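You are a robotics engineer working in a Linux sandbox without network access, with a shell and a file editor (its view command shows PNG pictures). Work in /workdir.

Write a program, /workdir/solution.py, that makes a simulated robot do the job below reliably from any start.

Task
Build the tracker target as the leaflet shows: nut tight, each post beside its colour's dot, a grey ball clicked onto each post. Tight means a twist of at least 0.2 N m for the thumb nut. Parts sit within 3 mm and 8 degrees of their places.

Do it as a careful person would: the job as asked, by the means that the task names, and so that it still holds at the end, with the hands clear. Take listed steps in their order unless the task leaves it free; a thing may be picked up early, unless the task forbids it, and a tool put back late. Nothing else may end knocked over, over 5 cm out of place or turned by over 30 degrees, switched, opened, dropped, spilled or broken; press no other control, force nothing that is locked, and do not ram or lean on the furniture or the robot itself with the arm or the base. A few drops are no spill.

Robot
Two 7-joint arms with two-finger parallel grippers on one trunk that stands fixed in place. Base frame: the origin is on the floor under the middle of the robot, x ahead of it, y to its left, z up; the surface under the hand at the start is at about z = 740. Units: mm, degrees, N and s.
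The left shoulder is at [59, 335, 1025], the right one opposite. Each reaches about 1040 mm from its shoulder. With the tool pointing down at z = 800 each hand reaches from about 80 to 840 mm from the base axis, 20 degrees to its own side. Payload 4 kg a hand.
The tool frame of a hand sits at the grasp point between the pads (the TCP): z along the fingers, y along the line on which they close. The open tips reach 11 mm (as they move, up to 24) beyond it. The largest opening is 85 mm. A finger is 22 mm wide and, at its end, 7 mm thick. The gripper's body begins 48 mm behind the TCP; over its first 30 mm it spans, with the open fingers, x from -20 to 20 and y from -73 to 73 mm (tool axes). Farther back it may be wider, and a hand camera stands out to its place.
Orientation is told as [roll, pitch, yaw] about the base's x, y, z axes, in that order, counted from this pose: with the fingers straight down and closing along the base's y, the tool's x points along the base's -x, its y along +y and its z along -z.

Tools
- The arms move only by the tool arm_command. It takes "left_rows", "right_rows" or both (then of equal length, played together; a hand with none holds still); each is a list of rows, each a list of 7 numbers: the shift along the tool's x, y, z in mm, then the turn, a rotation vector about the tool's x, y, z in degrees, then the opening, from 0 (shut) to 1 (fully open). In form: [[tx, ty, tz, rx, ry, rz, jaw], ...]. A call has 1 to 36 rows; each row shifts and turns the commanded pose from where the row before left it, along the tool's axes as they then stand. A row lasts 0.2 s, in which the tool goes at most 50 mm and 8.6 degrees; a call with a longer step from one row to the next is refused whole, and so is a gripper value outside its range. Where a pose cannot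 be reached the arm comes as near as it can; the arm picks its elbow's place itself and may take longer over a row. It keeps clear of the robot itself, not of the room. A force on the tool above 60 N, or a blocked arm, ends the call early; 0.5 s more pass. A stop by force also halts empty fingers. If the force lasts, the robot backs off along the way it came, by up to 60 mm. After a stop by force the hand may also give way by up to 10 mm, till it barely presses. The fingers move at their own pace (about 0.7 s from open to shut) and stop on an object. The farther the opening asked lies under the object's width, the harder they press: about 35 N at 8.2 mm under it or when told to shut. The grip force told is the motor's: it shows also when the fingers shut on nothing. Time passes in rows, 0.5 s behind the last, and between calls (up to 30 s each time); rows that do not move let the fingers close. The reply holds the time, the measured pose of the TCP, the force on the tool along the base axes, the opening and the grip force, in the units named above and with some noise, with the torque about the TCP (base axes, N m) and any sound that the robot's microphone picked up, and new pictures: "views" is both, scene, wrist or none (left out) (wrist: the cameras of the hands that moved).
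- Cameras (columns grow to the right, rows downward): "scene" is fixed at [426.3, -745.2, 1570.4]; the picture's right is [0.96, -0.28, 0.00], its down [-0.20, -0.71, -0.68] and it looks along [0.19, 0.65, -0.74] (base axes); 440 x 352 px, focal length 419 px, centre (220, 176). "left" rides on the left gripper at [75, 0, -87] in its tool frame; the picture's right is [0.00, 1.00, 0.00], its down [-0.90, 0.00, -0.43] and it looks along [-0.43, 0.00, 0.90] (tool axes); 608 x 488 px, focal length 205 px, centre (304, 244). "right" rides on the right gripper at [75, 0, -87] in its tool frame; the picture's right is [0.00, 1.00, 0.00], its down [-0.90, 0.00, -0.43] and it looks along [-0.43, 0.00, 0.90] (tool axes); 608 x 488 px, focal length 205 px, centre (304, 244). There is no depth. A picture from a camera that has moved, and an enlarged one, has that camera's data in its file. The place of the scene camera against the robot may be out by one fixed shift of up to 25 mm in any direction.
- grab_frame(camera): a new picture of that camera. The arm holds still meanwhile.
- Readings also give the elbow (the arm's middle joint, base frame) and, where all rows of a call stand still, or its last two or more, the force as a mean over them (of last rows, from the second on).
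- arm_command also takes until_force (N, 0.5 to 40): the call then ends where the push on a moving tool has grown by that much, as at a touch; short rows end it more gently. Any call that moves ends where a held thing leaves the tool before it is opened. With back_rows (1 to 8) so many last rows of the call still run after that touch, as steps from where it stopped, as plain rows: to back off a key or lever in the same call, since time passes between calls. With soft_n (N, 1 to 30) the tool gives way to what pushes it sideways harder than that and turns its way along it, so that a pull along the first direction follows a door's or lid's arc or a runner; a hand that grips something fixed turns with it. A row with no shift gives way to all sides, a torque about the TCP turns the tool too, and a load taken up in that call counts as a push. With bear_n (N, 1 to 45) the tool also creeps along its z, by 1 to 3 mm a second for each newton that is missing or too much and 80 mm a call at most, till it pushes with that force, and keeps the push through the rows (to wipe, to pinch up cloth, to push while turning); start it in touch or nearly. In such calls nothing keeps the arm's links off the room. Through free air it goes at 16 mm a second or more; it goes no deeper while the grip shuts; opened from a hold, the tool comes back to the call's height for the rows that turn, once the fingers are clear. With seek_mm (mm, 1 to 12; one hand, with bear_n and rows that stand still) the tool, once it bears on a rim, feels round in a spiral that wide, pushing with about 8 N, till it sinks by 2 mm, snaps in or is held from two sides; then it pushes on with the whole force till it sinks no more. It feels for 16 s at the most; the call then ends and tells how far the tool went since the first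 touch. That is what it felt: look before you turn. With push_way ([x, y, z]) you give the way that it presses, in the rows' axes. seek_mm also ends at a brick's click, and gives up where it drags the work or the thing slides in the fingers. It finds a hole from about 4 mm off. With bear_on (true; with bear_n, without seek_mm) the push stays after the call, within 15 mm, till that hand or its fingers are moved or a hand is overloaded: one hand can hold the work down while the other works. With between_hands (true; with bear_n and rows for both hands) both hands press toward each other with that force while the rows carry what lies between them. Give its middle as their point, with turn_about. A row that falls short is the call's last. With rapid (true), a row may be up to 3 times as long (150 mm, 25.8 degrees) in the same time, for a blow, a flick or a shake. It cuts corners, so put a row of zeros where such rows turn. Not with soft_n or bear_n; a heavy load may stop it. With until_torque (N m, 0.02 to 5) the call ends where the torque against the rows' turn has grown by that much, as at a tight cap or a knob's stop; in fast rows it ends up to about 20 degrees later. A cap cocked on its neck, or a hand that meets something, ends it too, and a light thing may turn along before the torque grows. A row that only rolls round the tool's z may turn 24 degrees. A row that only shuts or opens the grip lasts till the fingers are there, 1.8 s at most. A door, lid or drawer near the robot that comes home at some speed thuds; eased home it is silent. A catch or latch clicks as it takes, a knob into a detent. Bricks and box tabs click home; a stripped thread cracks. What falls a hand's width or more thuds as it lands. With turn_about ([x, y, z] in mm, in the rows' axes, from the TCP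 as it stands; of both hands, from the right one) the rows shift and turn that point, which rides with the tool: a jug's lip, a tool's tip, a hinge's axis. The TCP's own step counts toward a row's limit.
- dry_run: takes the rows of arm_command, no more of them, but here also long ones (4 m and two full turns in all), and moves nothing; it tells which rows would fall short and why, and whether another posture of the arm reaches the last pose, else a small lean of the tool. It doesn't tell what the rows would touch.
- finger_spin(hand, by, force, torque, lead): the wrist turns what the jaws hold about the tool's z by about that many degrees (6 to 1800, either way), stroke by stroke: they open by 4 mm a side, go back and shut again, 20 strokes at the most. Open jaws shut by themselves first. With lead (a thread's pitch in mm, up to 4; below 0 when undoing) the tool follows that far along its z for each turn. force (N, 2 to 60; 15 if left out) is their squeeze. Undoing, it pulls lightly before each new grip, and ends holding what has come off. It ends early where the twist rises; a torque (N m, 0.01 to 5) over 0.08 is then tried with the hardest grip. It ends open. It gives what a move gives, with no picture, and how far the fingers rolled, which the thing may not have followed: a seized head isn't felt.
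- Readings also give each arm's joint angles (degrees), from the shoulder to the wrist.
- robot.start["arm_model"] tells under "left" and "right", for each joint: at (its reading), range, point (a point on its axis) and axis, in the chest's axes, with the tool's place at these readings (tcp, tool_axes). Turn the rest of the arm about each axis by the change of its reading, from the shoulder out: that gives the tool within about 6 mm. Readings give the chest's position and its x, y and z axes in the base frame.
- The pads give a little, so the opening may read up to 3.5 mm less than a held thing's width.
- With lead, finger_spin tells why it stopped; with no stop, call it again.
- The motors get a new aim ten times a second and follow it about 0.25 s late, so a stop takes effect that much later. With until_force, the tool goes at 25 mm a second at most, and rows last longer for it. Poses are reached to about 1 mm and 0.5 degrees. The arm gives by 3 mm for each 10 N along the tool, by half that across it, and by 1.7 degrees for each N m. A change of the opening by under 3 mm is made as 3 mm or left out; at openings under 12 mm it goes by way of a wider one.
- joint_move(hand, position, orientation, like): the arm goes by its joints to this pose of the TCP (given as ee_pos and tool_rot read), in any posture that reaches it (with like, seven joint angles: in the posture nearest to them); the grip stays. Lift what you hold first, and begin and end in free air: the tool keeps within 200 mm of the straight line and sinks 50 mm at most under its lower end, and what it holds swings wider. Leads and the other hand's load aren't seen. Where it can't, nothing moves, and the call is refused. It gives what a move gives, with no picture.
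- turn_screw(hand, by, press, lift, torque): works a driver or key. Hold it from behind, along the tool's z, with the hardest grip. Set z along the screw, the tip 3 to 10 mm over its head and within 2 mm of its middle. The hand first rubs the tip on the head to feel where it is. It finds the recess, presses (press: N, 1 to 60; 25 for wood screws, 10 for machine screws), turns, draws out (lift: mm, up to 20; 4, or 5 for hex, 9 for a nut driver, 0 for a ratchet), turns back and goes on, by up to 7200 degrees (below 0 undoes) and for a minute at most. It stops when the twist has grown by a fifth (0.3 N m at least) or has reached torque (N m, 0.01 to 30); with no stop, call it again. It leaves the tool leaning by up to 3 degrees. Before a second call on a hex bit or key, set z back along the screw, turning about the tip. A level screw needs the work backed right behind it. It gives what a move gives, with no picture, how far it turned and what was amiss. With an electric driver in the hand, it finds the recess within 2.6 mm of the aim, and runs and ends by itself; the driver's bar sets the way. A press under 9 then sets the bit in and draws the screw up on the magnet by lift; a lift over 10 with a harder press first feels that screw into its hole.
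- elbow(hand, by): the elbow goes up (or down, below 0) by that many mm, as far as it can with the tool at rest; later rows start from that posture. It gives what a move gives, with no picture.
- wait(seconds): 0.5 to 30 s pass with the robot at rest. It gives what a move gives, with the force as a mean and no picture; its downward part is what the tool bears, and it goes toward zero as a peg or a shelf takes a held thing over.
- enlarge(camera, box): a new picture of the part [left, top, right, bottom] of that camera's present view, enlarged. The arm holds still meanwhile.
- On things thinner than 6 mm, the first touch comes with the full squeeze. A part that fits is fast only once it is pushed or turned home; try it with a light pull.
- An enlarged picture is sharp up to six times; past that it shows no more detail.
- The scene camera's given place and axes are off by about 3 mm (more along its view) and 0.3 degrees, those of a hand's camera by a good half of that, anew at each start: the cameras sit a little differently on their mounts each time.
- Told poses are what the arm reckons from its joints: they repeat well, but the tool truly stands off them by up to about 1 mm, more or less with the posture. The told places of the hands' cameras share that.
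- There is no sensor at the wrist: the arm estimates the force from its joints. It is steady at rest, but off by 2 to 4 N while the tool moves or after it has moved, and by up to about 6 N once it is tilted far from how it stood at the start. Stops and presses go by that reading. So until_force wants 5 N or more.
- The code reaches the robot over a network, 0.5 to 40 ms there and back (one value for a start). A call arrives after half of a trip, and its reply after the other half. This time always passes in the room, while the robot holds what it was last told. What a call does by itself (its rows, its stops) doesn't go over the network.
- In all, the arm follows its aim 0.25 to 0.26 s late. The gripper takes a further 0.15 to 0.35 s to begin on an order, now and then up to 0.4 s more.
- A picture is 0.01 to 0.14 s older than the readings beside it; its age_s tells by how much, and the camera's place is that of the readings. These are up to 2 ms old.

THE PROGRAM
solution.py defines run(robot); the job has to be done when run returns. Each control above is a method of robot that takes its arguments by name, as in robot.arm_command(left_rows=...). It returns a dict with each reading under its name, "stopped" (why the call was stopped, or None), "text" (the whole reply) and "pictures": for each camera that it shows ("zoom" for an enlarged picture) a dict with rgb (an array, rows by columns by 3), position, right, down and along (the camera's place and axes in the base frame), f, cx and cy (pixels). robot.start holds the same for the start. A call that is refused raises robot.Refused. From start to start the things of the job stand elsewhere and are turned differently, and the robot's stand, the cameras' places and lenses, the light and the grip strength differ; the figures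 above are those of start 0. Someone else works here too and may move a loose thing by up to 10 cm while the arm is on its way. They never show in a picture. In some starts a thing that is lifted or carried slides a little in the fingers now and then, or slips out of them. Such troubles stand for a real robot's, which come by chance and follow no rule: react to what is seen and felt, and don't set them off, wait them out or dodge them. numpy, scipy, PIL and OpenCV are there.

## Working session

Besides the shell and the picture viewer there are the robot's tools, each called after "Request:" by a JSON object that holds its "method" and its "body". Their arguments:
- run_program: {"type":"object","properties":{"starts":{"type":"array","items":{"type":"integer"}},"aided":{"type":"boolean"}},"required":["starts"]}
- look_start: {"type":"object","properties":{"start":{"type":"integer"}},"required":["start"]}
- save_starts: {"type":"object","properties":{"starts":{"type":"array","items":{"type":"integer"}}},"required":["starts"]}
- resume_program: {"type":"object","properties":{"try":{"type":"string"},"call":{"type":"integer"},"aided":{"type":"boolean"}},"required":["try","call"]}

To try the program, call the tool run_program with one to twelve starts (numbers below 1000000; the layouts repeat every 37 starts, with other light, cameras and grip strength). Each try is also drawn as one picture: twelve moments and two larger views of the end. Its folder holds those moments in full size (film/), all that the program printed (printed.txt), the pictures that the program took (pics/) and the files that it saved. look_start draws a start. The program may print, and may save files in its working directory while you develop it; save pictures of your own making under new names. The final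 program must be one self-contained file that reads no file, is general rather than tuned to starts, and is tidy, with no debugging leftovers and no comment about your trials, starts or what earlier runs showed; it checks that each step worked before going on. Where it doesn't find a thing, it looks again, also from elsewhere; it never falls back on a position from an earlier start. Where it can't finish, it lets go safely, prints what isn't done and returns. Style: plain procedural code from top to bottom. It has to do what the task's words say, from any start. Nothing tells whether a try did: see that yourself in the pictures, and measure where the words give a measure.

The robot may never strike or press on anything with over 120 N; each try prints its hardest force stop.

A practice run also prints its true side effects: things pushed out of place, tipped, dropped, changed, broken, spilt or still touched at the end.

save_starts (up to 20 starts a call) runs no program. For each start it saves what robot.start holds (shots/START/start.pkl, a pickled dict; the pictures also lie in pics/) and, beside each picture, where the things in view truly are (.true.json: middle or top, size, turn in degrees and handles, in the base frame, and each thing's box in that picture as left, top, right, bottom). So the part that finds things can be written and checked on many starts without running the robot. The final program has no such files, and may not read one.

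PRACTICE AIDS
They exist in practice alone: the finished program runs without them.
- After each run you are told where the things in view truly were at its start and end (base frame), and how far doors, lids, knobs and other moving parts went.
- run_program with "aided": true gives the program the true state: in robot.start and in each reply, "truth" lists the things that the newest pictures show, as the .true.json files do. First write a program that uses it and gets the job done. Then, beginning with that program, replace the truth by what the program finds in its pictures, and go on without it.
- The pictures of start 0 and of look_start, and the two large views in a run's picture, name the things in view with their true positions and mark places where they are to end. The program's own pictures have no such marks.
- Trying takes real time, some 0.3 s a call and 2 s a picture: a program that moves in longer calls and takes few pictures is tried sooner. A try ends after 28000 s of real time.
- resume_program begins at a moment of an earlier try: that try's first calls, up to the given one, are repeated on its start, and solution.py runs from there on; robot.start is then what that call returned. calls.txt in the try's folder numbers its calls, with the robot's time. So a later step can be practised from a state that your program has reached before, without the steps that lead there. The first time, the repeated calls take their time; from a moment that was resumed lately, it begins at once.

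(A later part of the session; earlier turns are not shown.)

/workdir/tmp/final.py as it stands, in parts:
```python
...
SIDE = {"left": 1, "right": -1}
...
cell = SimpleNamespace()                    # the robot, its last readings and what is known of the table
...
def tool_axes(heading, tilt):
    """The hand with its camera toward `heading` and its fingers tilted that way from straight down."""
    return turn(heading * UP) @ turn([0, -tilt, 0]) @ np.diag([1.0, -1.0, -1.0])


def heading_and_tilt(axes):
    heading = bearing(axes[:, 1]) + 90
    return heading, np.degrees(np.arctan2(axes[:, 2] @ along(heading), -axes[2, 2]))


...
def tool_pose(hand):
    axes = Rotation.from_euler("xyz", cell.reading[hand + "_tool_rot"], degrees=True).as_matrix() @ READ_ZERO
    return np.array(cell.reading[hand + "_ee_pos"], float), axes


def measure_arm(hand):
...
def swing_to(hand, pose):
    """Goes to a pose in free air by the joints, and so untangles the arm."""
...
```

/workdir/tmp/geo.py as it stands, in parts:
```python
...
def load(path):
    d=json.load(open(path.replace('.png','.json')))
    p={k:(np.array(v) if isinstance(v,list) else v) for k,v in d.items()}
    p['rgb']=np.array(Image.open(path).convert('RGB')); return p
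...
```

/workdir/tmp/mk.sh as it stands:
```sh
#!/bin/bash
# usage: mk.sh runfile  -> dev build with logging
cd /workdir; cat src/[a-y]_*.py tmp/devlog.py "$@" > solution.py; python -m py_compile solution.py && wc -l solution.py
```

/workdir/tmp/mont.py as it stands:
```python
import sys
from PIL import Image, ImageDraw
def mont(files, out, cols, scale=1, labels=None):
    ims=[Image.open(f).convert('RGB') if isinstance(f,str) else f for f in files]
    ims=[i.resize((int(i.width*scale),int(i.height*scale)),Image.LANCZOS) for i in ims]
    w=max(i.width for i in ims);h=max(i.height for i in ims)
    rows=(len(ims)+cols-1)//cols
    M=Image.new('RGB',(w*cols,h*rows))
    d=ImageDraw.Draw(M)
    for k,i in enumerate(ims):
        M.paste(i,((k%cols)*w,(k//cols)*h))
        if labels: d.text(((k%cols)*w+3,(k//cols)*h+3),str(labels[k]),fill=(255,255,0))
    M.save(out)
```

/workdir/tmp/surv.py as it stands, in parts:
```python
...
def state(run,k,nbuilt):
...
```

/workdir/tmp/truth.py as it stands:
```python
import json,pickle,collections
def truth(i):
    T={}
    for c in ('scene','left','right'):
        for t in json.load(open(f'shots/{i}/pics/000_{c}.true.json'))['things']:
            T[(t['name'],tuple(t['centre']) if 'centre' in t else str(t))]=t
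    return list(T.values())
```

View /workdir/runs/046_start103/film.png

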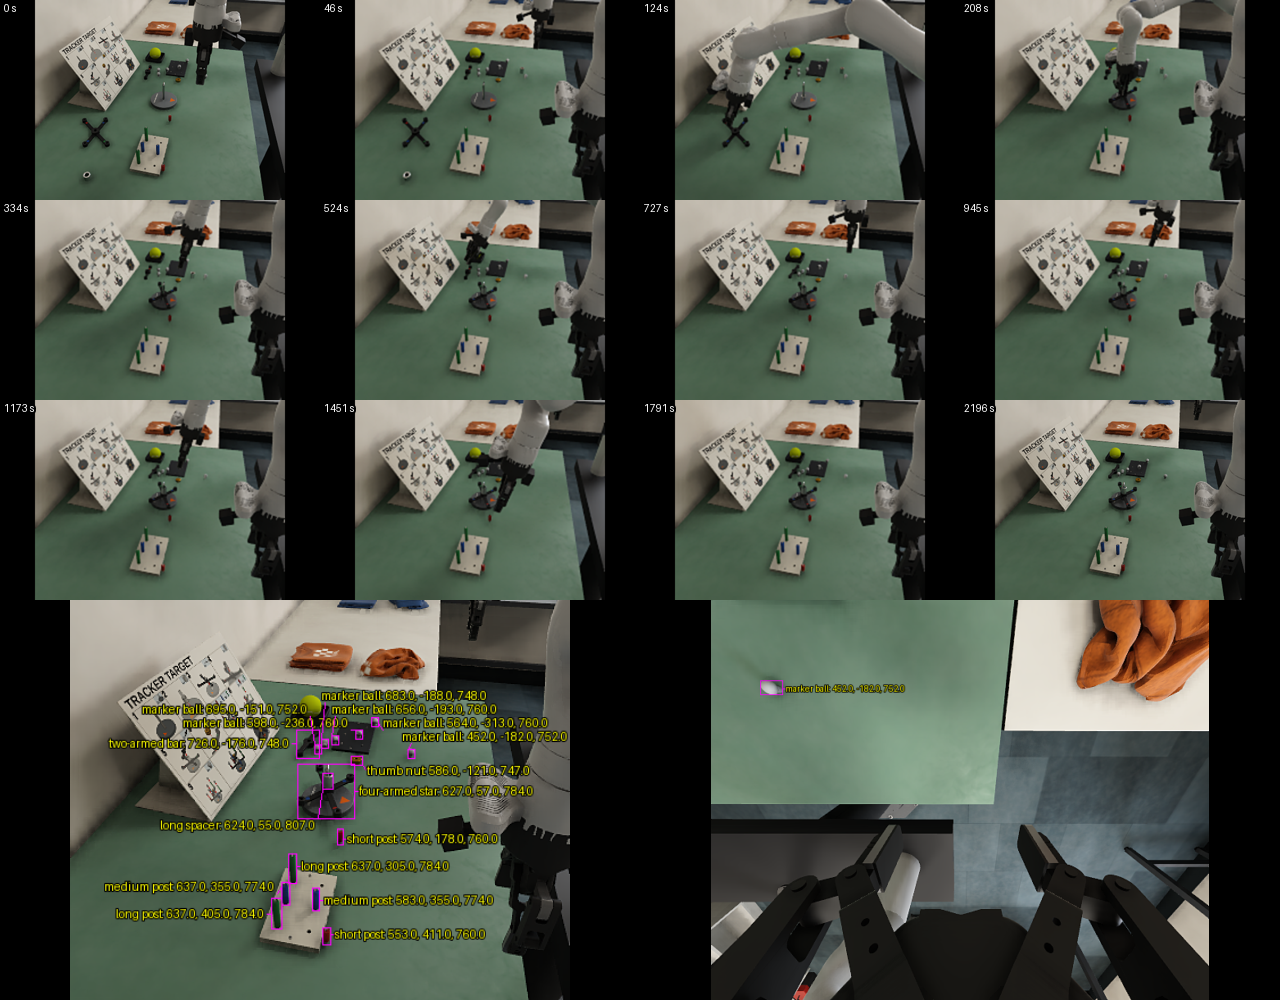

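```bash
cd /workdir; ls runs/046_start103 runs/046_start103/film; ls runs/046_start103/pics | wc -l; grep -n -v -E 'arm_command|enlarge' runs/046_start104/calls.txt | head -40; head -5 runs/046_start104/calls.txt | cut -c1-300; cat tmp/devlog.py; cat tmp/off.py; cat tmp/surv.py
```

```text
runs/046_start103:
calls.txt
film
film.png
pics
printed.txt
solution.py

runs/046_start103/film:
00_0s.png
01_46s.png
02_124s.png
03_208s.png
04_334s.png
05_524s.png
06_727s.png
07_945s.png
08_1173s.png
09_1451s.png
10_1791s.png
11_2196s.png
748
1:1 6.5 s joint_move
2:2 12.7 s joint_move
96:96 191.4 s joint_move
1 6.5 s joint_move
2 12.7 s joint_move
3 14.4 s arm_command
4 14.4 s enlarge
5 16.1 s arm_command

import pickle, time
LOG = open('log.txt', 'w')
def log(*a): print(*[np.round(v,2).tolist() if isinstance(v,(np.ndarray,float,np.floating)) else v for v in a], file=LOG, flush=True)
VIEWS = []
_order = order
NCALL = [0]
TRUTH = {}
def order(name, **a):
    NCALL[0] += 1
    r = _order(name, **a)
    if r.get('truth'): TRUTH[NCALL[0]] = r['truth']; pickle.dump(TRUTH, open('truth.pkl', 'wb'))
    if name != 'enlarge':
        h = a.get('hand') or ('left' if 'left_rows' in a else 'right')
        c = cell.reading
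        hd, tl = heading_and_tilt(tool_pose(h)[1])
        extra = {k: v for k, v in a.items() if 'rows' not in k and k not in ('hand', 'like', 'position', 'orientation')}
        note = [l for l in r['text'].split('\n') if not l.startswith(('time', 'left_', 'right_', 'chest', 'left joints allow', 'right joints allow'))]
        if r['stopped']: note = ['STOP:' + str(r['stopped'])] + [l for l in note if str(r['stopped']) not in l]
        if 'push_way' in extra: extra['push_way'] = 1
        log(' ', NCALL[0], name[:5], h[0], c['time'], c[h+'_ee_pos'], round(float(wrap(hd)),1), round(float(tl),1), 'F', c[h+'_force'], 'w', c[h+'_width'], c[h+'_grasp_force'], [int(j) for j in c[h+'_joint angles']], extra or '', note or '')
    return r
_make_view = make_view
def make_view(hand, picture):
    v = _make_view(hand, picture)
    v.id = NCALL[0]
    VIEWS.append(dict(id=NCALL[0], hand=hand, pic={k: x for k, x in picture.items() if k != 'rgb'}, reading={k: x for k, x in cell.reading.items() if k not in ('pictures', 'text', 'arm_model')}, lens=cell.arms[hand].lens.copy()))
    pickle.dump(VIEWS, open('views.pkl', 'wb'))
    return v

FITS = []
def DBG(view, shapes, pose):
    FITS.append(dict(id=view.id, shapes=shapes, pose=pose, eye=view.eye, axes=view.axes, hidden=np.packbits(view.hidden)))
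    pickle.dump(FITS, open('fits.pkl', 'wb'))
import sys,glob,pickle,os; sys.path.insert(0,'/workdir/tmp')
from PIL import Image
from mont import mont
from truth import truth
for f in sorted(glob.glob('/workdir/src/[a-y]_*.py')): exec(compile(open(f).read(),f,'exec'),globals())
def log(*a): print(*[np.round(v,2).tolist() if isinstance(v,(np.ndarray,float,np.floating)) else v for v in a])
def load_views(run,ids=None,lens=None):
    V=pickle.load(open(f'/workdir/runs/{run}/views.pkl','rb'))
    F=sorted(glob.glob(f'/workdir/runs/{run}/pics/*_zoom.png'),key=lambda f:int(os.path.basename(f).split('_')[0]))
    cell.arms={h:SimpleNamespace(lens=np.zeros(3),gains=None,load=None,opening=85.) for h in SIDE}
    out=[]
    for d,f in zip(V,F):
        if ids is not None and d['id'] not in ids: continue
        cell.reading=d['reading']; cell.arms[d['hand']].lens=d['lens'] if lens is None else lens[d['hand']]
        raw=np.array(Image.open(f).convert('RGB'))
        v=make_view(d['hand'],dict(d['pic'],rgb=raw)); v.id=d['id']; v.hand=d['hand']; v.raw=raw; v.file=f
        out.append(v)
    return out
def shown(v,gamma=.7): return (255*np.clip(v.rgb/2.6,0,1)**gamma).astype(np.uint8).copy()
def draw(im,v,pts,col=(255,0,255)):
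    u=cv2.convexHull(np.clip(project(v,pts),-5000,5000).astype(np.float32)); cv2.polylines(im,[(u*16).astype(np.int32)],True,col,1,cv2.LINE_AA,4)
NAMES={'four-armed star':'star','two-armed bar':'bar','long post':'green post','medium post':'blue post','short post':'red post','marker ball':'ball'}
KINDS={k.name:k for k in STOCK}
def load_old(run):
    dd=pickle.load(open(f'/workdir/runs/{run}/data.pkl','rb'))
    cell.arms={h:SimpleNamespace(lens=np.zeros(3),gains=None,load=None,opening=85.) for h in SIDE}
    def mk(d):
        h=d['hand']; p=d['pic']; A=np.column_stack([p['right'],p['down'],p['along']])@LENS_AXES.T
        cell.reading={h+'_ee_pos':np.array(p['position'])-A@LENS,h+'_tool_rot':Rotation.from_matrix(A@READ_ZERO).as_euler('xyz',degrees=True),h+'_width':d['width']}
        v=make_view(h,p); v.hand=h; v.tag=d['tag']; return v
    for h in SIDE:
        calibrate(h,[mk(d) for d in dd['D'] if d['tag']=='fingers' and d['hand']==h])
    return [mk(d) for d in dd['D']],dd['T']
def overlay(v,shapes,pose,span=1,crop=None,up=1):
    im=shown(v,.6)
    if up>1: im=cv2.resize(im,None,fx=up,fy=up,interpolation=cv2.INTER_CUBIC)
    P,N,G,C=find_edges(v,shapes,pose,span); G=np.where(C>.2,G,np.nan); U=project(v,P); f=lambda u:tuple(int(x) for x in ((u+.5)*up-.5)*16)
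    for u,n,g in zip(U,N,G):
        cv2.circle(im,f(u),14,(255,0,255),-1,cv2.LINE_AA,4)
        if np.isfinite(g): cv2.circle(im,f(u+g*n),14,(255,255,0),-1,cv2.LINE_AA,4)
    im=Image.fromarray(im)
    if crop:
        a=np.vstack([project(v,placed(s.points,pose)) for s in shapes]); c=(a.min(0)+a.max(0))/2*up; r=np.ptp(a,axis=0).max()*up*.6
        im=im.crop([int(x) for x in (*(c-r),*(c+r))]).resize((crop,crop),Image.LANCZOS)
    return im
def residuals(views,shapes,pose,span=1):
    out=[]
    for s in shapes:
        if not s.colour: continue
        sh=[SimpleNamespace(**{**vars(o),'colour':o.colour if o is s else None}) for o in shapes]
        g=np.concatenate([np.where(e[3]>.2,e[2],np.nan)/scale_at(v,pose[0]) for v in views for e in [find_edges(v,sh,pose,span)]])
        out.append(f'{s.colour}:{np.nanmedian(g):.2f}({np.isfinite(g).sum()}/{len(g)})' if np.isfinite(g).any() else s.colour+':-')
    return ' '.join(out)
from scipy.optimize import least_squares
def parfit(items,make,x0,spans=(4,2,1,.7)):
    """items: list of (view,pose); each gets its own xy+yaw. make(x)->shapes"""
    x0=np.array(x0,float); n=len(x0); x=x0.copy(); poses=[p for v,p in items]
    for span in spans:
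        sh=make(x); obs=[]
        for k,(v,_) in enumerate(items):
            poses[k]=fit([v],sh,poses[k],on_floor(3,3),span).pose
            for i,s in enumerate(sh):
                if not s.colour: continue
                one=[SimpleNamespace(**{**vars(o),'colour':o.colour if o is s else None}) for o in sh]
                P,N,G,C=find_edges(v,one,poses[k],span); ok=C>.2
                if ok.any(): obs.append((k,i,N[ok],(project(v,P[ok])*N[ok]).sum(1)+G[ok]))
        def res(y):
            sh=make(y[:n]); q=y[n:].reshape(-1,3)
            ps=[(p[0]+[a[0],a[1],0],turn(a[2]*UP)@p[1]) for p,a in zip(poses,q)]
            return np.concatenate([((project(items[k][0],placed(sh[i].points,ps[k]))@N.T).max(0)-t)/1.0 for k,i,N,t in obs]+[(y[:n]-x0)*.05,y[n:]*.05])
        s=least_squares(res,np.r_[x,np.zeros(3*len(items))],loss='cauchy',f_scale=1.0,max_nfev=12); x=s.x[:n]
    return x,poses,np.median(abs(s.fun))
def survey_views(run):
    V=load_views(run); lens={}
    for h in SIDE:
        cell.arms[h].lens=np.zeros(3); calibrate(h,[v for v in V if v.focal>500 and v.hand==h]); lens[h]=cell.arms[h].lens
    return load_views(run,lens=lens)
def show_fits(run,ids=None,out='/workdir/tmp/a.png',cols=4,scale=.65,raw=False):
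    V={v.id:v for v in load_views(run,ids=ids)}; ims=[]; lab=[]
    F={f['id']:f for f in pickle.load(open(f'/workdir/runs/{run}/fits.pkl','rb'))}
    for i,v in V.items():
        if i in F and not raw:
            f=F[i]; v.eye,v.axes=f['eye'],f['axes']; v.hidden=np.unpackbits(f['hidden']).reshape(v.hidden.shape)
            im=overlay(v,f['shapes'],f['pose'],.8)
        else: im=Image.fromarray(shown(v,.6))
        ims.append(im); lab.append(i)
    mont(ims,out,cols,scale,lab)

def first_survey(run):
    D=pickle.load(open(f'/workdir/runs/{run}/views.pkl','rb'))[:20 if int(run[:3])<32 else 24]; ids=[d['id'] for d in D]
    V=load_views(run,ids); lens={}
    for h in SIDE:
        cell.arms[h].lens=np.zeros(3); calibrate(h,[v for v in V if v.focal>500 and v.hand==h]); lens[h]=cell.arms[h].lens
    return [v for v in load_views(run,ids,lens=lens) if v.focal<500],lens
exec(open('/workdir/tmp/off.py').read())
import time,re
_log=log; log=lambda *a:None
def surveys(run):
    """ids of the views of each survey"""
    D=pickle.load(open(f'/workdir/runs/{run}/views.pkl','rb')); ids=[d['id'] for d in D if abs(d['pic']['f']/D[0]['pic']['f']-1)<.12 and d['reading'][d['hand']+'_width']>80 and d['reading'][d['hand']+'_ee_pos'][2]>960]
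    n=15 if int(run[:3])<32 else 18
    return [ids[i:i+n] for i in range(0,len(ids)-n+1,n)]
def truth_at(run,i):
    T=pickle.load(open(f'/workdir/runs/{run}/truth.pkl','rb')); last={}
    for k in sorted(T):
        if k<=i:
            for t in T[k]:
                if any(n in t['name'] for n in ('star','bar','spacer','nut')): last[NAMES.get(t['name'],t['name'])]=t
    return last
def state(run,k,nbuilt):
    V,lens=first_survey(run); cell.base=find_base(V)
    cell.reading=pickle.load(open(f"/workdir/shots/{int(run.split('start')[1])%37}/start.pkl",'rb'))
    arms={h:measure_arm(h) for h in SIDE}
    V=load_views(run,surveys(run)[k]); cell.base=find_base(V) or cell.base; map_scenery(V); cell.arms=arms
    cell.parts=[SimpleNamespace(kind=kind,pose=None,built=False) for kind in STOCK]; steps=list_steps()
    for s in steps[:nbuilt]:
        s.part=next(p for p in cell.parts if p.kind is s.kind and not p.built); s.part.pose=seat_of(s); s.part.built=True
    for v in V: blank_out_built(v)
    return V,steps
```

```bash
cd /workdir; ls runs/046_start103/pics | sed -n '1,4p;$p'; python - <<'E'
import glob,json,os,numpy as np,sys
sys.path.insert(0,'tmp')
from PIL import Image
from mont import mont
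F=sorted(glob.glob('runs/046_start103/pics/*_zoom.png'),key=lambda f:int(os.path.basename(f).split('_')[0]))
print(len(F)); print(open(F[0][:-4]+'.json').read())
ims=[];lab=[]
for f in F[60:140]:
    j=json.load(open(f[:-4]+'.json'))
    print(os.path.basename(f)[:3], [round(x) for x in j['position']], round(j.get('f',0)), end=' | ')
E
```

```text
000_left.json
000_left.png
000_right.json
000_right.png
958_zoom.png
371
{"position": [504.6, 541.2, 1062.8], "right": [0.0033, -1.0, 0.0031], "down": [-0.9027, -0.0017, 0.4303], "along": [-0.4303, -0.0042, -0.9027], "f": 389.6, "cx": 304.0, "cy": 387.4, "age_s": 0.028}
219 [491, 467, 1094] 390 | 221 [564, 467, 1112] 390 | 223 [612, 466, 1121] 390 | 226 [611, 266, 1120] 390 | 228 [562, 266, 1111] 390 | 230 [490, 267, 1092] 390 | 232 [488, 42, 1091] 390 | 234 [561, 42, 1109] 390 | 238 [612, 44, 1119] 390 | 242 [490, -608, 1093] 390 | 244 [563, -608, 1110] 390 | 246 [612, -609, 1119] 390 | 249 [612, -409, 1119] 390 | 251 [563, -409, 1110] 390 | 253 [490, -409, 1093] 390 | 255 [490, -184, 1093] 390 | 257 [564, -184, 1111] 390 | 259 [612, -184, 1120] 390 | 262 [609, 56, 1068] 837 | 264 [599, -127, 928] 260 | 265 [599, -127, 928] 1200 | 274 [658, 92, 994] 1104 | 275 [658, 92, 994] 782 | 285 [669, 102, 979] 1235 | 288 [771, -158, 941] 260 | 289 [771, -158, 941] 717 | 304 [506, 541, 1063] 390 | 306 [579, 540, 1080] 390 | 308 [628, 541, 1090] 390 | 310 [628, 341, 1089] 390 | 312 [579, 340, 1080] 390 | 314 [506, 340, 1063] 390 | 316 [506, 115, 1062] 390 | 318 [579, 115, 1080] 390 | 321 [627, 115, 1089] 390 | 325 [506, -538, 1063] 390 | 327 [578, -537, 1081] 390 | 329 [627, -538, 1090] 390 | 331 [627, -338, 1090] 390 | 333 [578, -338, 1081] 390 | 336 [506, -338, 1063] 390 | 338 [506, -113, 1063] 390 | 340 [579, -113, 1080] 390 | 342 [628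, -114, 1090] 390 | 344 [610, 58, 1067] 842 | 349 [531, 610, 1078] 390 | 351 [604, 610, 1096] 390 | 353 [654, 610, 1106] 390 | 355 [653, 410, 1106] 390 | 357 [604, 410, 1096] 390 | 359 [531, 410, 1078] 390 | 361 [530, 185, 1078] 390 | 364 [604, 185, 1095] 390 | 366 [653, 184, 1105] 390 | 370 [531, -468, 1078] 390 | 372 [604, -468, 1096] 390 | 374 [654, -468, 1104] 390 | 376 [654, -269, 1104] 390 | 378 [604, -269, 1095] 390 | 380 [531, -268, 1078] 390 | 383 [532, -43, 1077] 390 | 385 [605, -44, 1095] 390 | 387 [654, -44, 1104] 390 | 389 [610, 57, 1066] 834 | 394 [490, 471, 1093] 390 | 396 [564, 471, 1111] 390 | 398 [613, 470, 1120] 390 | 400 [612, 270, 1119] 390 | 402 [564, 270, 1109] 390 | 404 [490, 270, 1093] 390 | 406 [490, 44, 1092] 390 | 408 [563, 45, 1110] 390 | 410 [612, 44, 1119] 390 | 415 [492, -608, 1093] 390 | 417 [565, -609, 1110] 390 | 419 [614, -608, 1119] 390 | 421 [614, -408, 1119] 390 | 423 [565, -409, 1110] 390 | 425 [491, -409, 1094] 390 | 427 [491, -184, 1093] 390 | 
```

```bash
cd /workdir; python - <<'E'
import glob,json,os,numpy as np,sys
sys.path.insert(0,'tmp')
from PIL import Image
from mont import mont
ims=[Image.open(f'runs/046_start103/pics/{i}_zoom.png').convert('RGB') for i in (288,289,342,376)]
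mont(ims,'tmp/a.png',2,1.0,[288,289,342,376])
E
sed -n '222,245p' runs/046_start103/calls.txt | tr '\n' ';'
```

```text
222 457.1 s enlarge;223 467.4 s arm_command;224 467.4 s enlarge;225 484.2 s arm_command;226 484.2 s enlarge;227 484.2 s enlarge;228 485.6 s arm_command;229 486.8 s arm_command;230 489.1 s arm_command;231 491.4 s arm_command;232 492.7 s arm_command;233 494.6 s arm_command;234 499.4 s arm_command;235 499.4 s enlarge;236 499.5 s enlarge;237 500.7 s arm_command;238 502.2 s arm_command;239 503.3 s arm_command;240 504.4 s arm_command;241 505.5 s arm_command;242 510.0 s arm_command;243 512.3 s arm_command;244 513.4 s arm_command;245 515.1 s arm_command;
```

View /workdir/tmp/a.png

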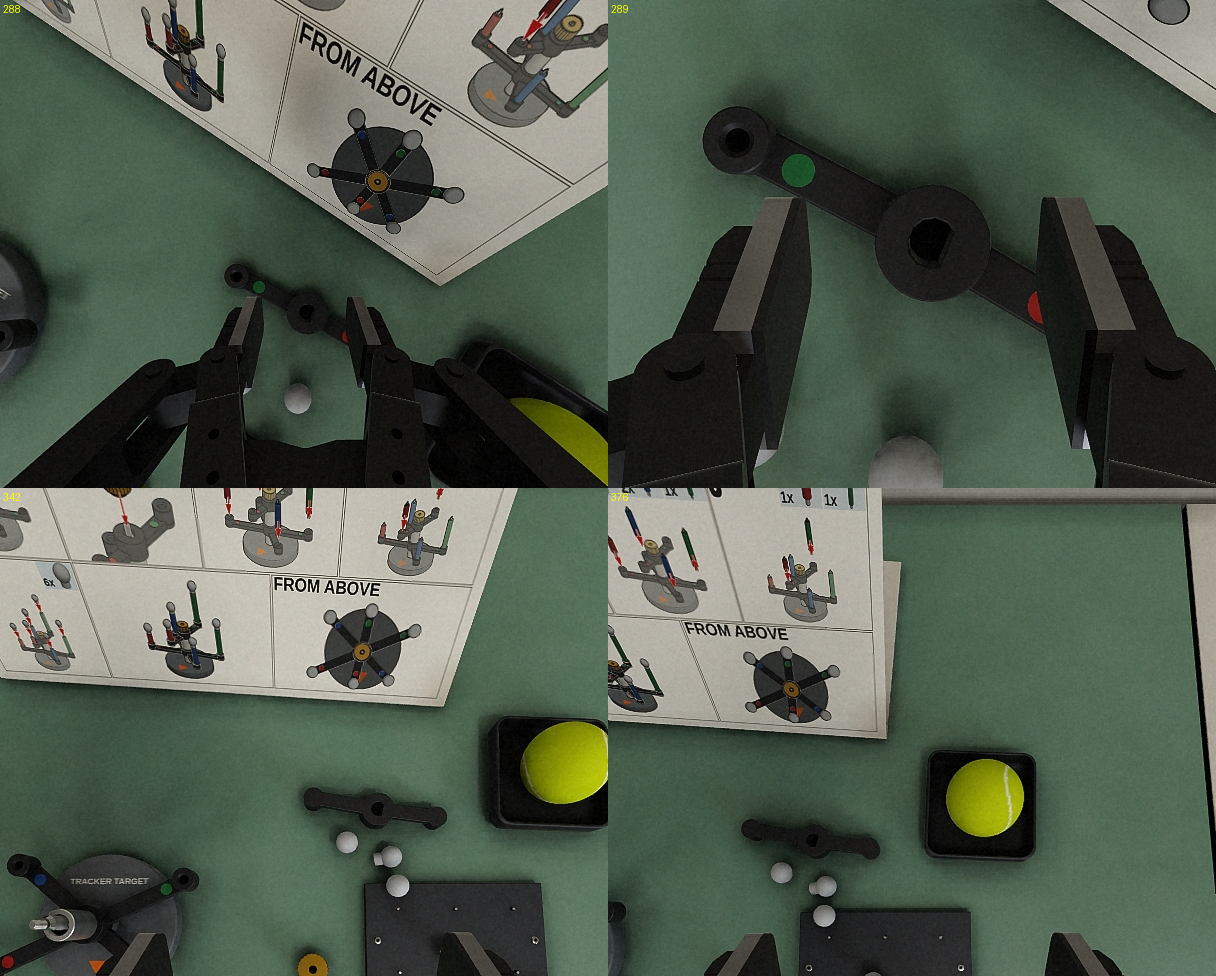

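View /workdir/runs/046_start104/film.png

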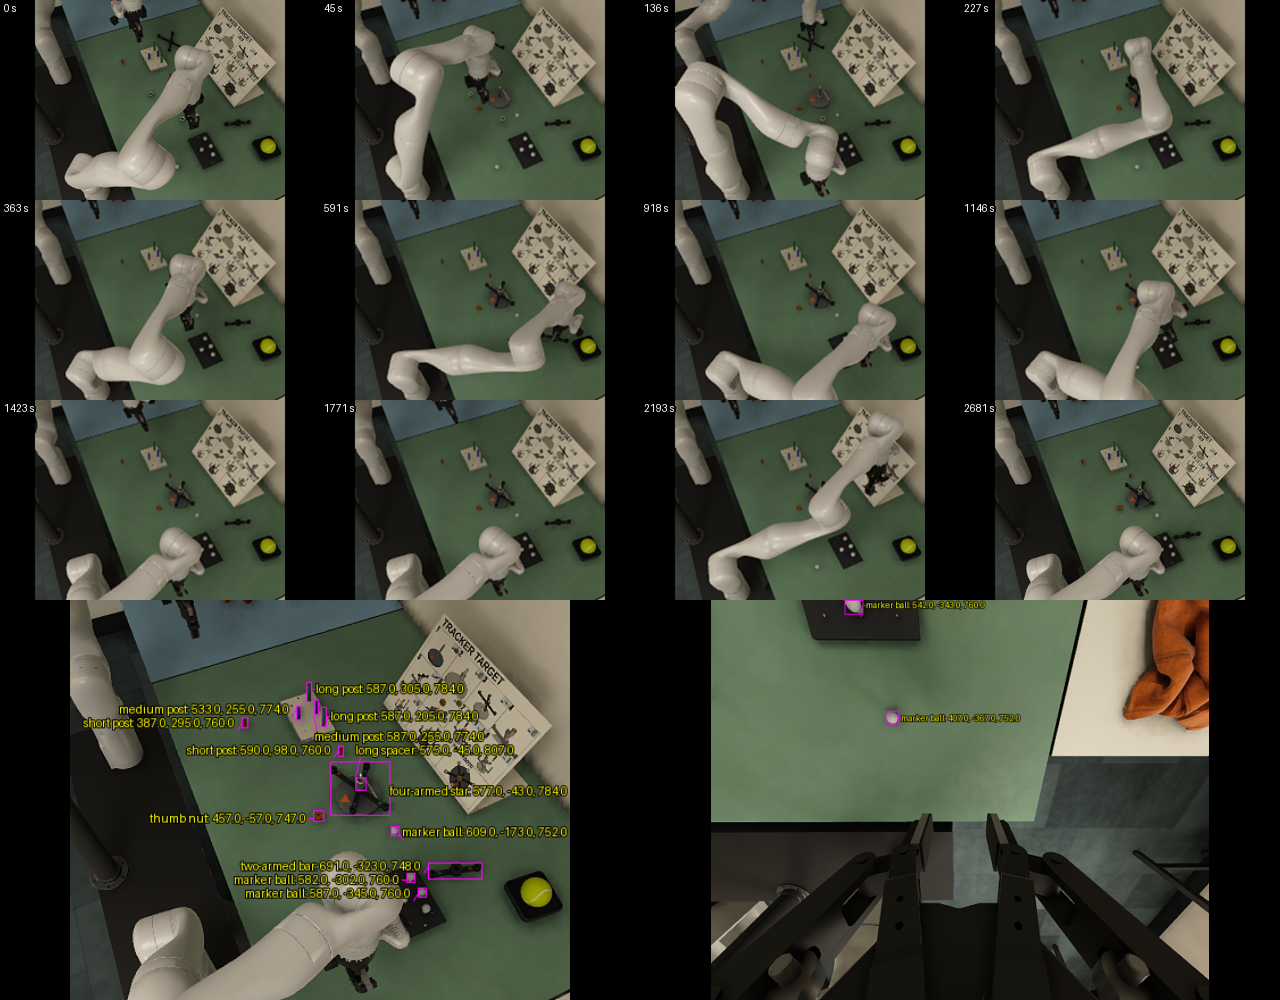

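```bash
cd /workdir; cat tmp/r4.py; cat tmp/slip.py; sed -n '85,175p' runs/046_start104/calls.txt | sed 's/arm_command/a/; s/enlarge/E/' | tr '\n' ';'; python - <<'E'
import glob,json,os
F=sorted(glob.glob('runs/046_start104/pics/*_zoom.png'),key=lambda f:int(os.path.basename(f).split('_')[0]))
for f in F[24:75]:
    j=json.load(open(f[:-4]+'.json'))
    print(os.path.basename(f)[:3], [round(x) for x in j['position']], round(j.get('f',0)), end=' | ')
E
```

```text
def run(robot):
    cell.robot, cell.reading = robot, robot.start
    hand = h = 'left'
    cell.arms = {hand: SimpleNamespace(aim=tool_pose(hand), opening=0., lens=np.zeros(3), gains=None, load=None) for hand in SIDE}
    a = cell.arms[h].aim; base = (np.array([574.8, -94.7, 740]), np.eye(3)); grip = compose(inverse(base), a)
    def show(tag):
        r = cell.reading
        print(tag, np.round(tool_pose(h)[0] - cell.arms[h].aim[0], 1), r[h + '_force'], r[h + '_width'], r['stopped'] or '', [l for l in r['text'].split('\n') if not l.startswith(('time', 'left', 'right', 'chest', 'stop'))] or '')
    for toward in (180, 60):
        rim = base[0] + 60 * along(toward)
        path = [compose(nudged(base, np.r_[0, 0, 0, angle * along(toward + 90)], rim), grip) for angle in np.r_[0:41:4]]
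        play(h, path, 6, rest=0); show('tip'); robot.enlarge(camera='scene', box=[150, 100, 290, 212])
        play(h, path[::-1], 6); show('back')
        for tag, pose in zip('ud', (raised(a, UNLOAD), a)):
            play(hand, [pose], 3, rest=5); show(tag)
        set_opening(h, 38); show('open'); play(h, [raised(a, 3), a]); set_opening(h, 0)
    set_opening(h, 38); play(h, [raised(a, 80)])

SALT = 7
SLIP = [None]; DROPPED = set(); RNG = []
_hover, _play = hover_near, play
def hover_near(hand, step, seat):
    if not RNG: RNG.append(np.random.default_rng(int(abs(cell.robot.start['left_ee_pos'][0]) * 10) + SALT))
    if id(step) not in DROPPED:
        DROPPED.add(id(step))
        if RNG[0].random() < (0.35 if step.kind.family in ('post', 'ball') else 0.8): SLIP[0] = RNG[0].uniform(0, 340)
    _hover(hand, step, seat)
def play(hand, poses, *a, **k):
    if SLIP[0] is None or len(poses) < 3: return _play(hand, poses, *a, **k)
    arm = cell.arms[hand]; d, SLIP[0] = SLIP[0], None
    cum = np.cumsum([length(q[0] - p[0]) for p, q in zip([arm.aim] + poses, poses)])
    n = int(np.searchsorted(cum, d if d < cum[-1] else d % cum[-1]))
    if n: _play(hand, poses[:n], rest=0)
    log('SLIP', arm.load.kind.name, load_pose(hand)[0], 'base', cell.base[0], round(d), round(cum[-1]))
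    arm.opening = arm.load.kind.width + 8
    _play(hand, poses[n:n + 3], rest=3)
    _play(hand, [raised(arm.aim, 30)], rest=1)
    set_opening(hand, 0)
    return dict(stopped=None)
MOST_MOVES = 14
85 151.3 s a;86 152.4 s a;87 157.5 s a;88 159.6 s a;89 160.7 s a;90 162.4 s a;91 162.4 s E;92 170.1 s a;93 175.6 s a;94 176.9 s a;95 181.6 s a;96 191.4 s joint_move;97 199.0 s a;98 199.0 s E;99 199.0 s E;100 200.4 s a;101 201.5 s a;102 203.8 s a;103 206.3 s a;104 207.6 s a;105 209.5 s a;106 213.1 s a;107 213.8 s a;108 213.8 s E;109 213.9 s E;110 215.0 s a;111 216.5 s a;112 217.2 s a;113 217.9 s a;114 218.7 s a;115 219.3 s a;116 220.1 s a;117 220.8 s a;118 221.5 s a;119 222.2 s a;120 226.6 s a;121 228.9 s a;122 230.0 s a;123 231.7 s a;124 231.7 s E;125 240.1 s a;126 240.1 s E;127 240.1 s E;128 241.5 s a;129 242.6 s a;130 244.9 s a;131 247.4 s a;132 248.7 s a;133 250.6 s a;134 253.8 s a;135 256.0 s a;136 259.5 s a;137 265.9 s a;138 272.0 s a;139 273.9 s a;140 273.9 s E;141 275.1 s a;142 276.2 s a;143 277.3 s a;144 278.4 s a;145 281.0 s a;146 283.3 s a;147 284.5 s a;148 286.2 s a;149 291.4 s a;150 296.5 s a;151 301.2 s a;152 301.2 s E;153 304.8 s a;154 304.8 s E;155 308.1 s a;156 308.1 s E;157 313.1 s a;158 313.1 s E;159 316.4 s a;160 316.4 s E;161 320.0 s a;162 320.0 s E;163 325.3 s a;164 325.3 s E;165 328.9 s a;166 328.9 s E;167 332.3 s a;168 332.3 s E;169 336.6 s a;170 340.9 s a;171 344.5 s a;172 344.5 s E;173 348.0 s a;174 348.0 s E;175 351.4 s a;056 [451, 33, 938] 260 | 057 [451, 33, 938] 1235 | 066 [564, -57, 1006] 1235 | 067 [564, -57, 1006] 810 | 081 [577, -44, 954] 1221 | 087 [770, 318, 922] 260 | 088 [770, 318, 922] 503 | 098 [621, -64, 989] 417 | 099 [621, -64, 989] 775 | 109 [638, -72, 956] 559 | 119 [594, -154, 927] 260 | 120 [594, -154, 927] 1188 | 130 [626, -48,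 996] 1104 | 131 [626, -48, 996] 795 | 148 [639, -49, 979] 1221 | 151 [829, -330, 922] 260 | 152 [829, -330, 922] 562 | 168 [829, -327, 891] 473 | 181 [530, 611, 1078] 390 | 183 [603, 611, 1096] 390 | 186 [652, 611, 1104] 390 | 188 [653, 412, 1105] 390 | 190 [604, 411, 1096] 390 | 192 [531, 410, 1079] 390 | 195 [532, 186, 1078] 390 | 197 [605, 186, 1095] 390 | 199 [654, 186, 1104] 390 | 204 [531, -472, 1077] 390 | 206 [604, -472, 1094] 390 | 208 [653, -472, 1104] 390 | 210 [654, -272, 1104] 390 | 212 [604, -272, 1095] 390 | 215 [531, -272, 1078] 390 | 217 [531, -47, 1077] 390 | 219 [605, -47, 1094] 390 | 221 [654, -47, 1104] 390 | 223 [561, -47, 1066] 828 | 226 [830, -327, 920] 260 | 227 [830, -327, 920] 554 | 242 [830, -327, 890] 469 | 253 [490, 470, 1093] 390 | 255 [563, 471, 1110] 390 | 257 [613, 471, 1120] 390 | 259 [614, 270, 1119] 390 | 262 [564, 270, 1110] 390 | 264 [492, 270, 1093] 390 | 266 [492, 45, 1092] 390 | 268 [565, 45, 1110] 390 | 270 [614, 45, 1119] 390 | 275 [490, -610, 1093] 390 | 277 [564, -610, 1110] 390 | 
```

```bash
cd /workdir; cat > tmp/stop1.py <<'E'

class Enough(Exception): pass
_log0 = log
def log(*a):
    _log0(*a)
    if a[0] == 'TROUBLE' and 'joint_move' in str(a[1]): raise Enough
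_run = run
def run(robot):
    with suppress(Enough): _run(robot)
E
tmp/mk.sh tmp/stop1.py
```

```text
1716 solution.py
```

Request:
{"method": "run_program", "body": {"starts": [104]}}

```text
start 104: the program ran to its end; ended at 1090 s after 493 calls; force stops 0; side effects: none; picture: runs/047_start104/film.png
truly, at the start (base frame, mm): short spacer middle [449.0, 32.0, 750.0], turned 157.0 degrees; four-armed star middle [706.0, 335.0, 748.0], turned -83.0 degrees; long spacer middle [531.0, -169.0, 755.0], turned 139.0 degrees; two-armed bar middle [770.0, -287.0, 748.0], turned 78.0 degrees; long post middle [587.0, 305.0, 784.0], turned -90.0 degrees; medium post middle [533.0, 255.0, 774.0], turned -90.0 degrees; short post middle [590.0, 98.0, 760.0], turned -62.0 degrees; medium post middle [587.0, 255.0, 774.0], turned -90.0 degrees; long post middle [587.0, 205.0, 784.0], turned -90.0 degrees; short post middle [387.0, 295.0, 760.0], turned 123.0 degrees; thumb nut middle [457.0, -57.0, 747.0], turned 41.0 degrees; marker ball middle [609.0, -173.0, 752.0], turned 45.0 degrees; marker ball middle [542.0, -343.0, 760.0], turned -100.0 degrees; marker ball middle [407.0, -367.0, 752.0], turned 64.0 degrees; marker ball middle [582.0, -302.0, 760.0], turned -82.0 degrees; marker ball middle [587.0, -345.0, 760.0], turned -90.0 degrees
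truly, at the end (base frame, mm): short spacer middle [575.0, -44.0, 766.0], turned 156.0 degrees; four-armed star middle [577.0, -43.0, 784.0], turned -91.0 degrees; long spacer middle [575.0, -44.0, 807.0], turned 138.0 degrees; two-armed bar middle [578.0, -45.0, 830.0], turned -90.0 degrees; long post middle [608.0, -119.0, 820.0], turned -136.0 degrees; medium post middle [623.0, 10.0, 810.0], turned -106.0 degrees; short post middle [540.0, 34.0, 800.0], turned -63.0 degrees; medium post middle [532.0, -94.0, 810.0], turned -91.0 degrees; long post middle [632.0, -51.0, 866.0], turned -106.0 degrees; short post middle [524.0, -38.0, 846.0], turned 77.0 degrees; thumb nut middle [575.0, -45.0, 845.0], turned -3.0 degrees; marker ball middle [540.0, 34.0, 827.0], turned 44.0 degrees; marker ball middle [623.0, 10.0, 847.0], turned -57.0 degrees; marker ball middle [632.0, -51.0, 913.0], turned 94.0 degrees; marker ball middle [524.0, -38.0, 873.0], turned -52.0 degrees; marker ball middle [608.0, -119.0, 867.0], turned -30.0 degrees
The tracker target is built.
```

```bash
cd /workdir; cat > tmp/r5.py <<'E'

def run(robot):
    cell.robot, cell.reading = robot, robot.start
    print([k for k in robot.start])
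    print(robot.start['text'])
    print(heading_and_tilt(tool_pose('right')[1]))
E
tmp/mk.sh tmp/r5.py; grep -n -E 'PLAN|joint' runs/047_start104/log.txt | head -12 | cut -c1-220; python - <<'E'
import pickle
s=pickle.load(open('shots/0/start.pkl','rb'))
print(s['arm_model']['right'])
E
```

```text
1713 solution.py
1:  1 joint l 6.5 [330.4, 479.7, 979.5] -0.1 0.1 F [1.6, -1.5, 0.2] w 85.3 0.0 [-38, 5, -9, 114, 0, 60, 28]  
2:  2 joint r 12.7 [330.3, -479.9, 980.3] 0.0 -0.0 F [1.3, -0.2, -0.1] w 85.3 0.0 [-45, 5, -17, 114, 1, 60, 27]  
24:PLAN short spacer on the stem seat right 1.7 45.0 35.0 short spacer [448.95, 31.83, 740.0] [574.88, -45.1, 756.0]
47:PLAN star on the stem seat left 0.03 -15.26 5.0 star [704.04, 333.57, 740.0] [574.88, -45.1, 776.0]
74:PLAN long spacer on the stem seat left 0.01 -45.0 5.0 long spacer [530.08, -169.38, 740.0] [574.88, -45.1, 792.0]
98:PLAN bar on the stem seat right 1.44 -34.4 5.0 bar [773.31, -287.17, 740.0] [574.88, -45.1, 822.0]
102:  108 joint r 213.3 [480.0, -480.5, 1030.1] -0.0 35.2 F [2.7, -0.8, 0.2] w 34.5 0.2 [-45, 2, -13, 118, -33, 32, 56]  
134:PLAN thumb nut tight seat right 0.0 30.0 0.0 thumb nut [456.69, -57.06, 740.0] [574.88, -45.1, 838.0]
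245:PLAN red post on the star seat left 0.0 -30.0 5.0 red post [589.65, 98.05, 740.0] [539.86, 33.44, 780.0]
279:PLAN blue post on the star seat left 0.12 -45.0 0.0 blue post [586.56, 255.75, 744.0] [531.61, -94.94, 780.0]
302:PLAN blue post on the star seat left 0.0 -15.0 5.0 blue post [532.78, 255.51, 744.0] [622.09, 9.26, 780.0]
334:PLAN green post on the star seat left 0.02 0.0 10.0 green post [586.03, 306.13, 744.0] [608.27, -120.0, 780.0]
{'at': [-38.1, 34.86, -82.72, 81.8, 34.6, 92.54, 138.7], 'range': [[-175.0, 175.0], [-126.0, 126.0], [-175.0, 175.0], [2.0, 145.0], [-175.0, 175.0], [-117.0, 117.0], [-175.0, 175.0]], 'point': [[60.0, -330.0, -128.4], [56.7, -334.2, 0.0], [147.4, -413.4, 172.6], [238.4, -483.8, 348.9], [391.3, -342.6, 361.9], [470.8, -272.7, 366.7], [470.8, -272.5, 199.3]], 'axis': [[0.0, 0.0, 1.0], [0.6171, 0.7869, 0.0], [-0.4498, 0.3527, -0.8206], [-0.5624, 0.6019, 0.567], [-0.7509, -0.6588, -0.0454], [-0.6595, 0.7517, -0.0004], [-0.0011, -0.0004, 1.0]], 'slides': [False, False, False, False, False, False, False], 'tcp': [471.0, -272.5, 57.2], 'tool_axes': [[-1.0, 0.0008, -0.0011], [0.0008, 1.0, 0.0004], [0.0011, 0.0004, -1.0]]}
```

Request:
{"method": "resume_program", "body": {"try": "046_start104", "call": 138}}

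```text
start 104: the program ran to its end; ended at 272 s after 0 calls; force stops 0; side effects: target bar is still touched; picture: runs/048_start104/film.png
truly, at the start (base frame, mm): short spacer middle [449.0, 32.0, 750.0], turned 157.0 degrees; four-armed star middle [706.0, 335.0, 748.0], turned -83.0 degrees; long spacer middle [531.0, -169.0, 755.0], turned 139.0 degrees; two-armed bar middle [770.0, -287.0, 748.0], turned 78.0 degrees; long post middle [587.0, 305.0, 784.0], turned -90.0 degrees; medium post middle [533.0, 255.0, 774.0], turned -90.0 degrees; short post middle [590.0, 98.0, 760.0], turned -62.0 degrees; medium post middle [587.0, 255.0, 774.0], turned -90.0 degrees; long post middle [587.0, 205.0, 784.0], turned -90.0 degrees; short post middle [387.0, 295.0, 760.0], turned 123.0 degrees; thumb nut middle [457.0, -57.0, 747.0], turned 41.0 degrees; marker ball middle [609.0, -173.0, 752.0], turned 45.0 degrees; marker ball middle [542.0, -343.0, 760.0], turned -100.0 degrees; marker ball middle [407.0, -367.0, 752.0], turned 64.0 degrees; marker ball middle [582.0, -302.0, 760.0], turned -82.0 degrees; marker ball middle [587.0, -345.0, 760.0], turned -90.0 degrees
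truly, at the end (base frame, mm): short spacer middle [575.0, -44.0, 766.0], turned 157.0 degrees; four-armed star middle [577.0, -43.0, 784.0], turned -90.0 degrees; long spacer middle [575.0, -45.0, 807.0], turned 117.0 degrees; two-armed bar middle [706.0, -354.0, 776.0], turned 59.0 degrees; long post middle [587.0, 305.0, 784.0], turned -90.0 degrees; medium post middle [533.0, 255.0, 774.0], turned -90.0 degrees; short post middle [590.0, 98.0, 760.0], turned -62.0 degrees; medium post middle [587.0, 255.0, 774.0], turned -90.0 degrees; long post middle [587.0, 205.0, 784.0], turned -90.0 degrees; short post middle [387.0, 295.0, 760.0], turned 123.0 degrees; thumb nut middle [457.0, -57.0, 747.0], turned 41.0 degrees; marker ball middle [609.0, -173.0, 752.0], turned 45.0 degrees; marker ball middle [542.0, -343.0, 760.0], turned -100.0 degrees; marker ball middle [407.0, -367.0, 752.0], turned 64.0 degrees; marker ball middle [582.0, -302.0, 760.0], turned -82.0 degrees; marker ball middle [587.0, -345.0, 760.0], turned -90.0 degrees
['stopped', 'text', 'time', 'left_ee_pos', 'left_tool_rot', 'left_force', 'left_mean force', 'left_wrist_torque', 'left_width', 'left_grasp_force', 'left_joint angles', 'left_elbow', 'right_ee_pos', 'right_tool_rot', 'right_force', 'right_mean force', 'right_wrist_torque', 'right_width', 'right_grasp_force', 'right_joint angles', 'right_elbow', "right joints allow a turn about the tool's z of", 'chest position', 'chest axes', 'pictures', 'arm_model']
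time: 272.0
left_ee_pos: [330.3, 480.2, 980.1]
left_tool_rot: [0.0, -0.1, -179.8]
left_force: [-0.2, -1.6, 0.8]
left_mean force: [-0.17, -1.58, 0.73]
left_wrist_torque: [0.2, 0.08, -0.05]
left_width: 42.0
left_grasp_force: 0.0
left_joint angles: [-21.9, 4.7, 8.0, 114.8, -0.7, 60.7, 30.0]
left_elbow: [91.0, 347.8, 1444.0]
right_ee_pos: [709.7, -355.7, 800.7]
right_tool_rot: [-0.1, 4.7, 126.1]
right_force: [1.6, 1.2, 0.4]
right_mean force: [1.72, 0.93, 0.33]
right_wrist_torque: [-0.24, 0.43, 0.02]
right_width: 28.7
right_grasp_force: 35.9
right_joint angles: [156.9, -67.3, 125.2, 61.0, 56.5, 72.9, -80.2]
right_elbow: [421.1, -466.9, 1191.9]
right joints allow a turn about the tool's z of: [120.0, -260.0]
chest position: [0.1, -0.0, 1024.8]
chest axes: [[1.0, 0.0, 0.0], [0.0, 1.0, 0.0], [0.0, 0.0, 1.0]]
(np.float64(-53.89180614087289), np.float64(4.700014205061051))
```

```bash
cd /workdir; cat > tmp/post.py <<'E'
import re,glob,numpy as np,collections
pat=re.compile(r'^\s+(\d+) (\w+) ([lr]) ([\d.]+) \[([^\]]*)\] (\S+) (\S+) F \[[^\]]*\] w \S+ \S+ \[([^\]]*)\]')
tot=collections.Counter()
for f in sorted(glob.glob('runs/04[0-7]_*/log.txt')+glob.glob('runs/03[5-9]_*/log.txt')):
    last={}; flips=[]; jm=[]; state={'l':0,'r':0}
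    for l in open(f):
        m=pat.match(l)
        if m:
            j=list(map(int,m[8].split(','))); h=m[3]
            if m[2]=='joint' and int(m[1])>2: jm.append((int(m[1]),h,last[h][0],last[h][1],last[h][4],'->',j[0],j[1],j[4]))
            last[h]=j
            bad=j[1]<-20
            if bad and not state[h]: flips.append((int(m[1]),h,j[:3]))
            state[h]=bad; tot['n']+=1; tot['flip']+=bad; tot['j1>100']+=abs(j[0])>100; tot['j1>150']+=abs(j[0])>150; tot['j3>150']+=abs(j[2])>150;tot['j7>165']+=abs(j[6])>165
    if flips or jm: print(f[5:-8],len(flips),flips[:1],len(jm),jm[:2])
print(tot)
E
python tmp/post.py | cut -c1-230
```

```text
035_start27 0 [] 1 [(156, 'r', 42, 28, 150, '->', -40, 5, 0)]
035_start32 0 [] 1 [(120, 'r', 41, 27, 150, '->', -43, 5, 1)]
035_start35 0 [] 1 [(232, 'r', 37, 43, 139, '->', -39, 5, 1)]
036_start35 0 [] 16 [(4, 'l', -45, 2, -32, '->', 11, 1, 143), (7, 'l', 41, 2, 141, '->', -43, 2, -33)]
037_start32 0 [] 1 [(122, 'r', 49, 14, 124, '->', -44, 2, -32)]
038_start26 0 [] 4 [(99, 'r', 47, 18, 120, '->', -46, 2, -31), (224, 'r', 48, 14, 124, '->', -41, 2, -33)]
044_start1 0 [] 2 [(186, 'r', 32, 1, 143, '->', -34, 2, -33), (626, 'l', 17, 1, -36, '->', -48, 2, -31)]
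044_start2 0 [] 1 [(119, 'r', 50, 12, 126, '->', -41, 2, -33)]
044_start5 0 [] 2 [(957, 'r', 48, 16, 122, '->', -40, 2, -32), (984, 'r', -92, 48, -114, '->', -54, 3, -31)]
044_start8 0 [] 1 [(267, 'r', 50, 14, 126, '->', -44, 2, -32)]
047_start104 0 [] 1 [(108, 'r', 26, 0, 145, '->', -45, 2, -33)]
Counter({'n': 13235, 'j7>165': 57, 'flip': 0, 'j1>100': 0, 'j1>150': 0, 'j3>150': 0})
```

```bash
cd /workdir; cat > tmp/r5.py <<'E'

def run(robot):
    cell.robot, cell.reading = robot, robot.start
    cell.arms = {}
    print(robot.start['arm_model']['right']['at'])
    for h in SIDE: print(h, cell.reading[h + '_ee_pos'], cell.reading[h + '_joint angles'])
    cell.arms = {h: measure_arm(h) for h in SIDE}
    print(cell.arms['right'].shoulder, cell.arms['right'].hand)
    pose = np.array([480.0, -480, 1030]), tool_axes(0, 35)
    for k in range(4):
        try:
            swing_to('right', pose)
            print(cell.reading['time'], cell.reading['right_joint angles'], cell.reading['text'].split('\n')[0])
        except Trouble as t: print(t)
E
tmp/mk.sh tmp/r5.py
```

```text
1721 solution.py
```

Request:
{"method": "resume_program", "body": {"try": "046_start104", "call": 96}}

```text
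start 104: the program ran to its end; ended at 215 s after 4 calls; force stops 0; side effects: none; picture: runs/049_start104/film.png
truly, at the start (base frame, mm): short spacer middle [449.0, 32.0, 750.0], turned 157.0 degrees; four-armed star middle [706.0, 335.0, 748.0], turned -83.0 degrees; long spacer middle [531.0, -169.0, 755.0], turned 139.0 degrees; two-armed bar middle [770.0, -287.0, 748.0], turned 78.0 degrees; long post middle [587.0, 305.0, 784.0], turned -90.0 degrees; medium post middle [533.0, 255.0, 774.0], turned -90.0 degrees; short post middle [590.0, 98.0, 760.0], turned -62.0 degrees; medium post middle [587.0, 255.0, 774.0], turned -90.0 degrees; long post middle [587.0, 205.0, 784.0], turned -90.0 degrees; short post middle [387.0, 295.0, 760.0], turned 123.0 degrees; thumb nut middle [457.0, -57.0, 747.0], turned 41.0 degrees; marker ball middle [609.0, -173.0, 752.0], turned 45.0 degrees; marker ball middle [542.0, -343.0, 760.0], turned -100.0 degrees; marker ball middle [407.0, -367.0, 752.0], turned 64.0 degrees; marker ball middle [582.0, -302.0, 760.0], turned -82.0 degrees; marker ball middle [587.0, -345.0, 760.0], turned -90.0 degrees
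truly, at the end (base frame, mm): short spacer middle [575.0, -44.0, 766.0], turned 157.0 degrees; four-armed star middle [577.0, -43.0, 784.0], turned -90.0 degrees; long spacer middle [531.0, -169.0, 755.0], turned 139.0 degrees; two-armed bar middle [770.0, -287.0, 748.0], turned 78.0 degrees; long post middle [587.0, 305.0, 784.0], turned -90.0 degrees; medium post middle [533.0, 255.0, 774.0], turned -90.0 degrees; short post middle [590.0, 98.0, 760.0], turned -62.0 degrees; medium post middle [587.0, 255.0, 774.0], turned -90.0 degrees; long post middle [587.0, 205.0, 784.0], turned -90.0 degrees; short post middle [387.0, 295.0, 760.0], turned 123.0 degrees; thumb nut middle [457.0, -57.0, 747.0], turned 41.0 degrees; marker ball middle [609.0, -173.0, 752.0], turned 45.0 degrees; marker ball middle [542.0, -343.0, 760.0], turned -100.0 degrees; marker ball middle [407.0, -367.0, 752.0], turned 64.0 degrees; marker ball middle [582.0, -302.0, 760.0], turned -82.0 degrees; marker ball middle [587.0, -345.0, 760.0], turned -90.0 degrees
[-44.19, 36.86, -85.76, 90.26, 36.8, 87.21, 137.42]
left [330.3, 480.1, 980.1] [-21.9, 4.7, 8.0, 114.8, -0.7, 60.7, 30.0]
right [480.5, -479.8, 1029.9] [70.2, -2.7, 102.6, 120.6, -30.5, 32.1, 55.1]
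[  56.4 -333.9 1024.8] 309.50008077543373
197.3 [70.3, -3.3, 102.2, 120.3, -28.6, 32.2, 53.5] time: 197.3
203.2 [72.5, -2.9, 105.0, 120.4, -30.1, 32.4, 55.0] time: 203.2
209.2 [70.2, -3.0, 102.4, 120.3, -29.5, 32.4, 54.4] time: 209.2
215.2 [69.4, -2.7, 101.8, 120.7, -30.2, 32.1, 55.0] time: 215.2
```

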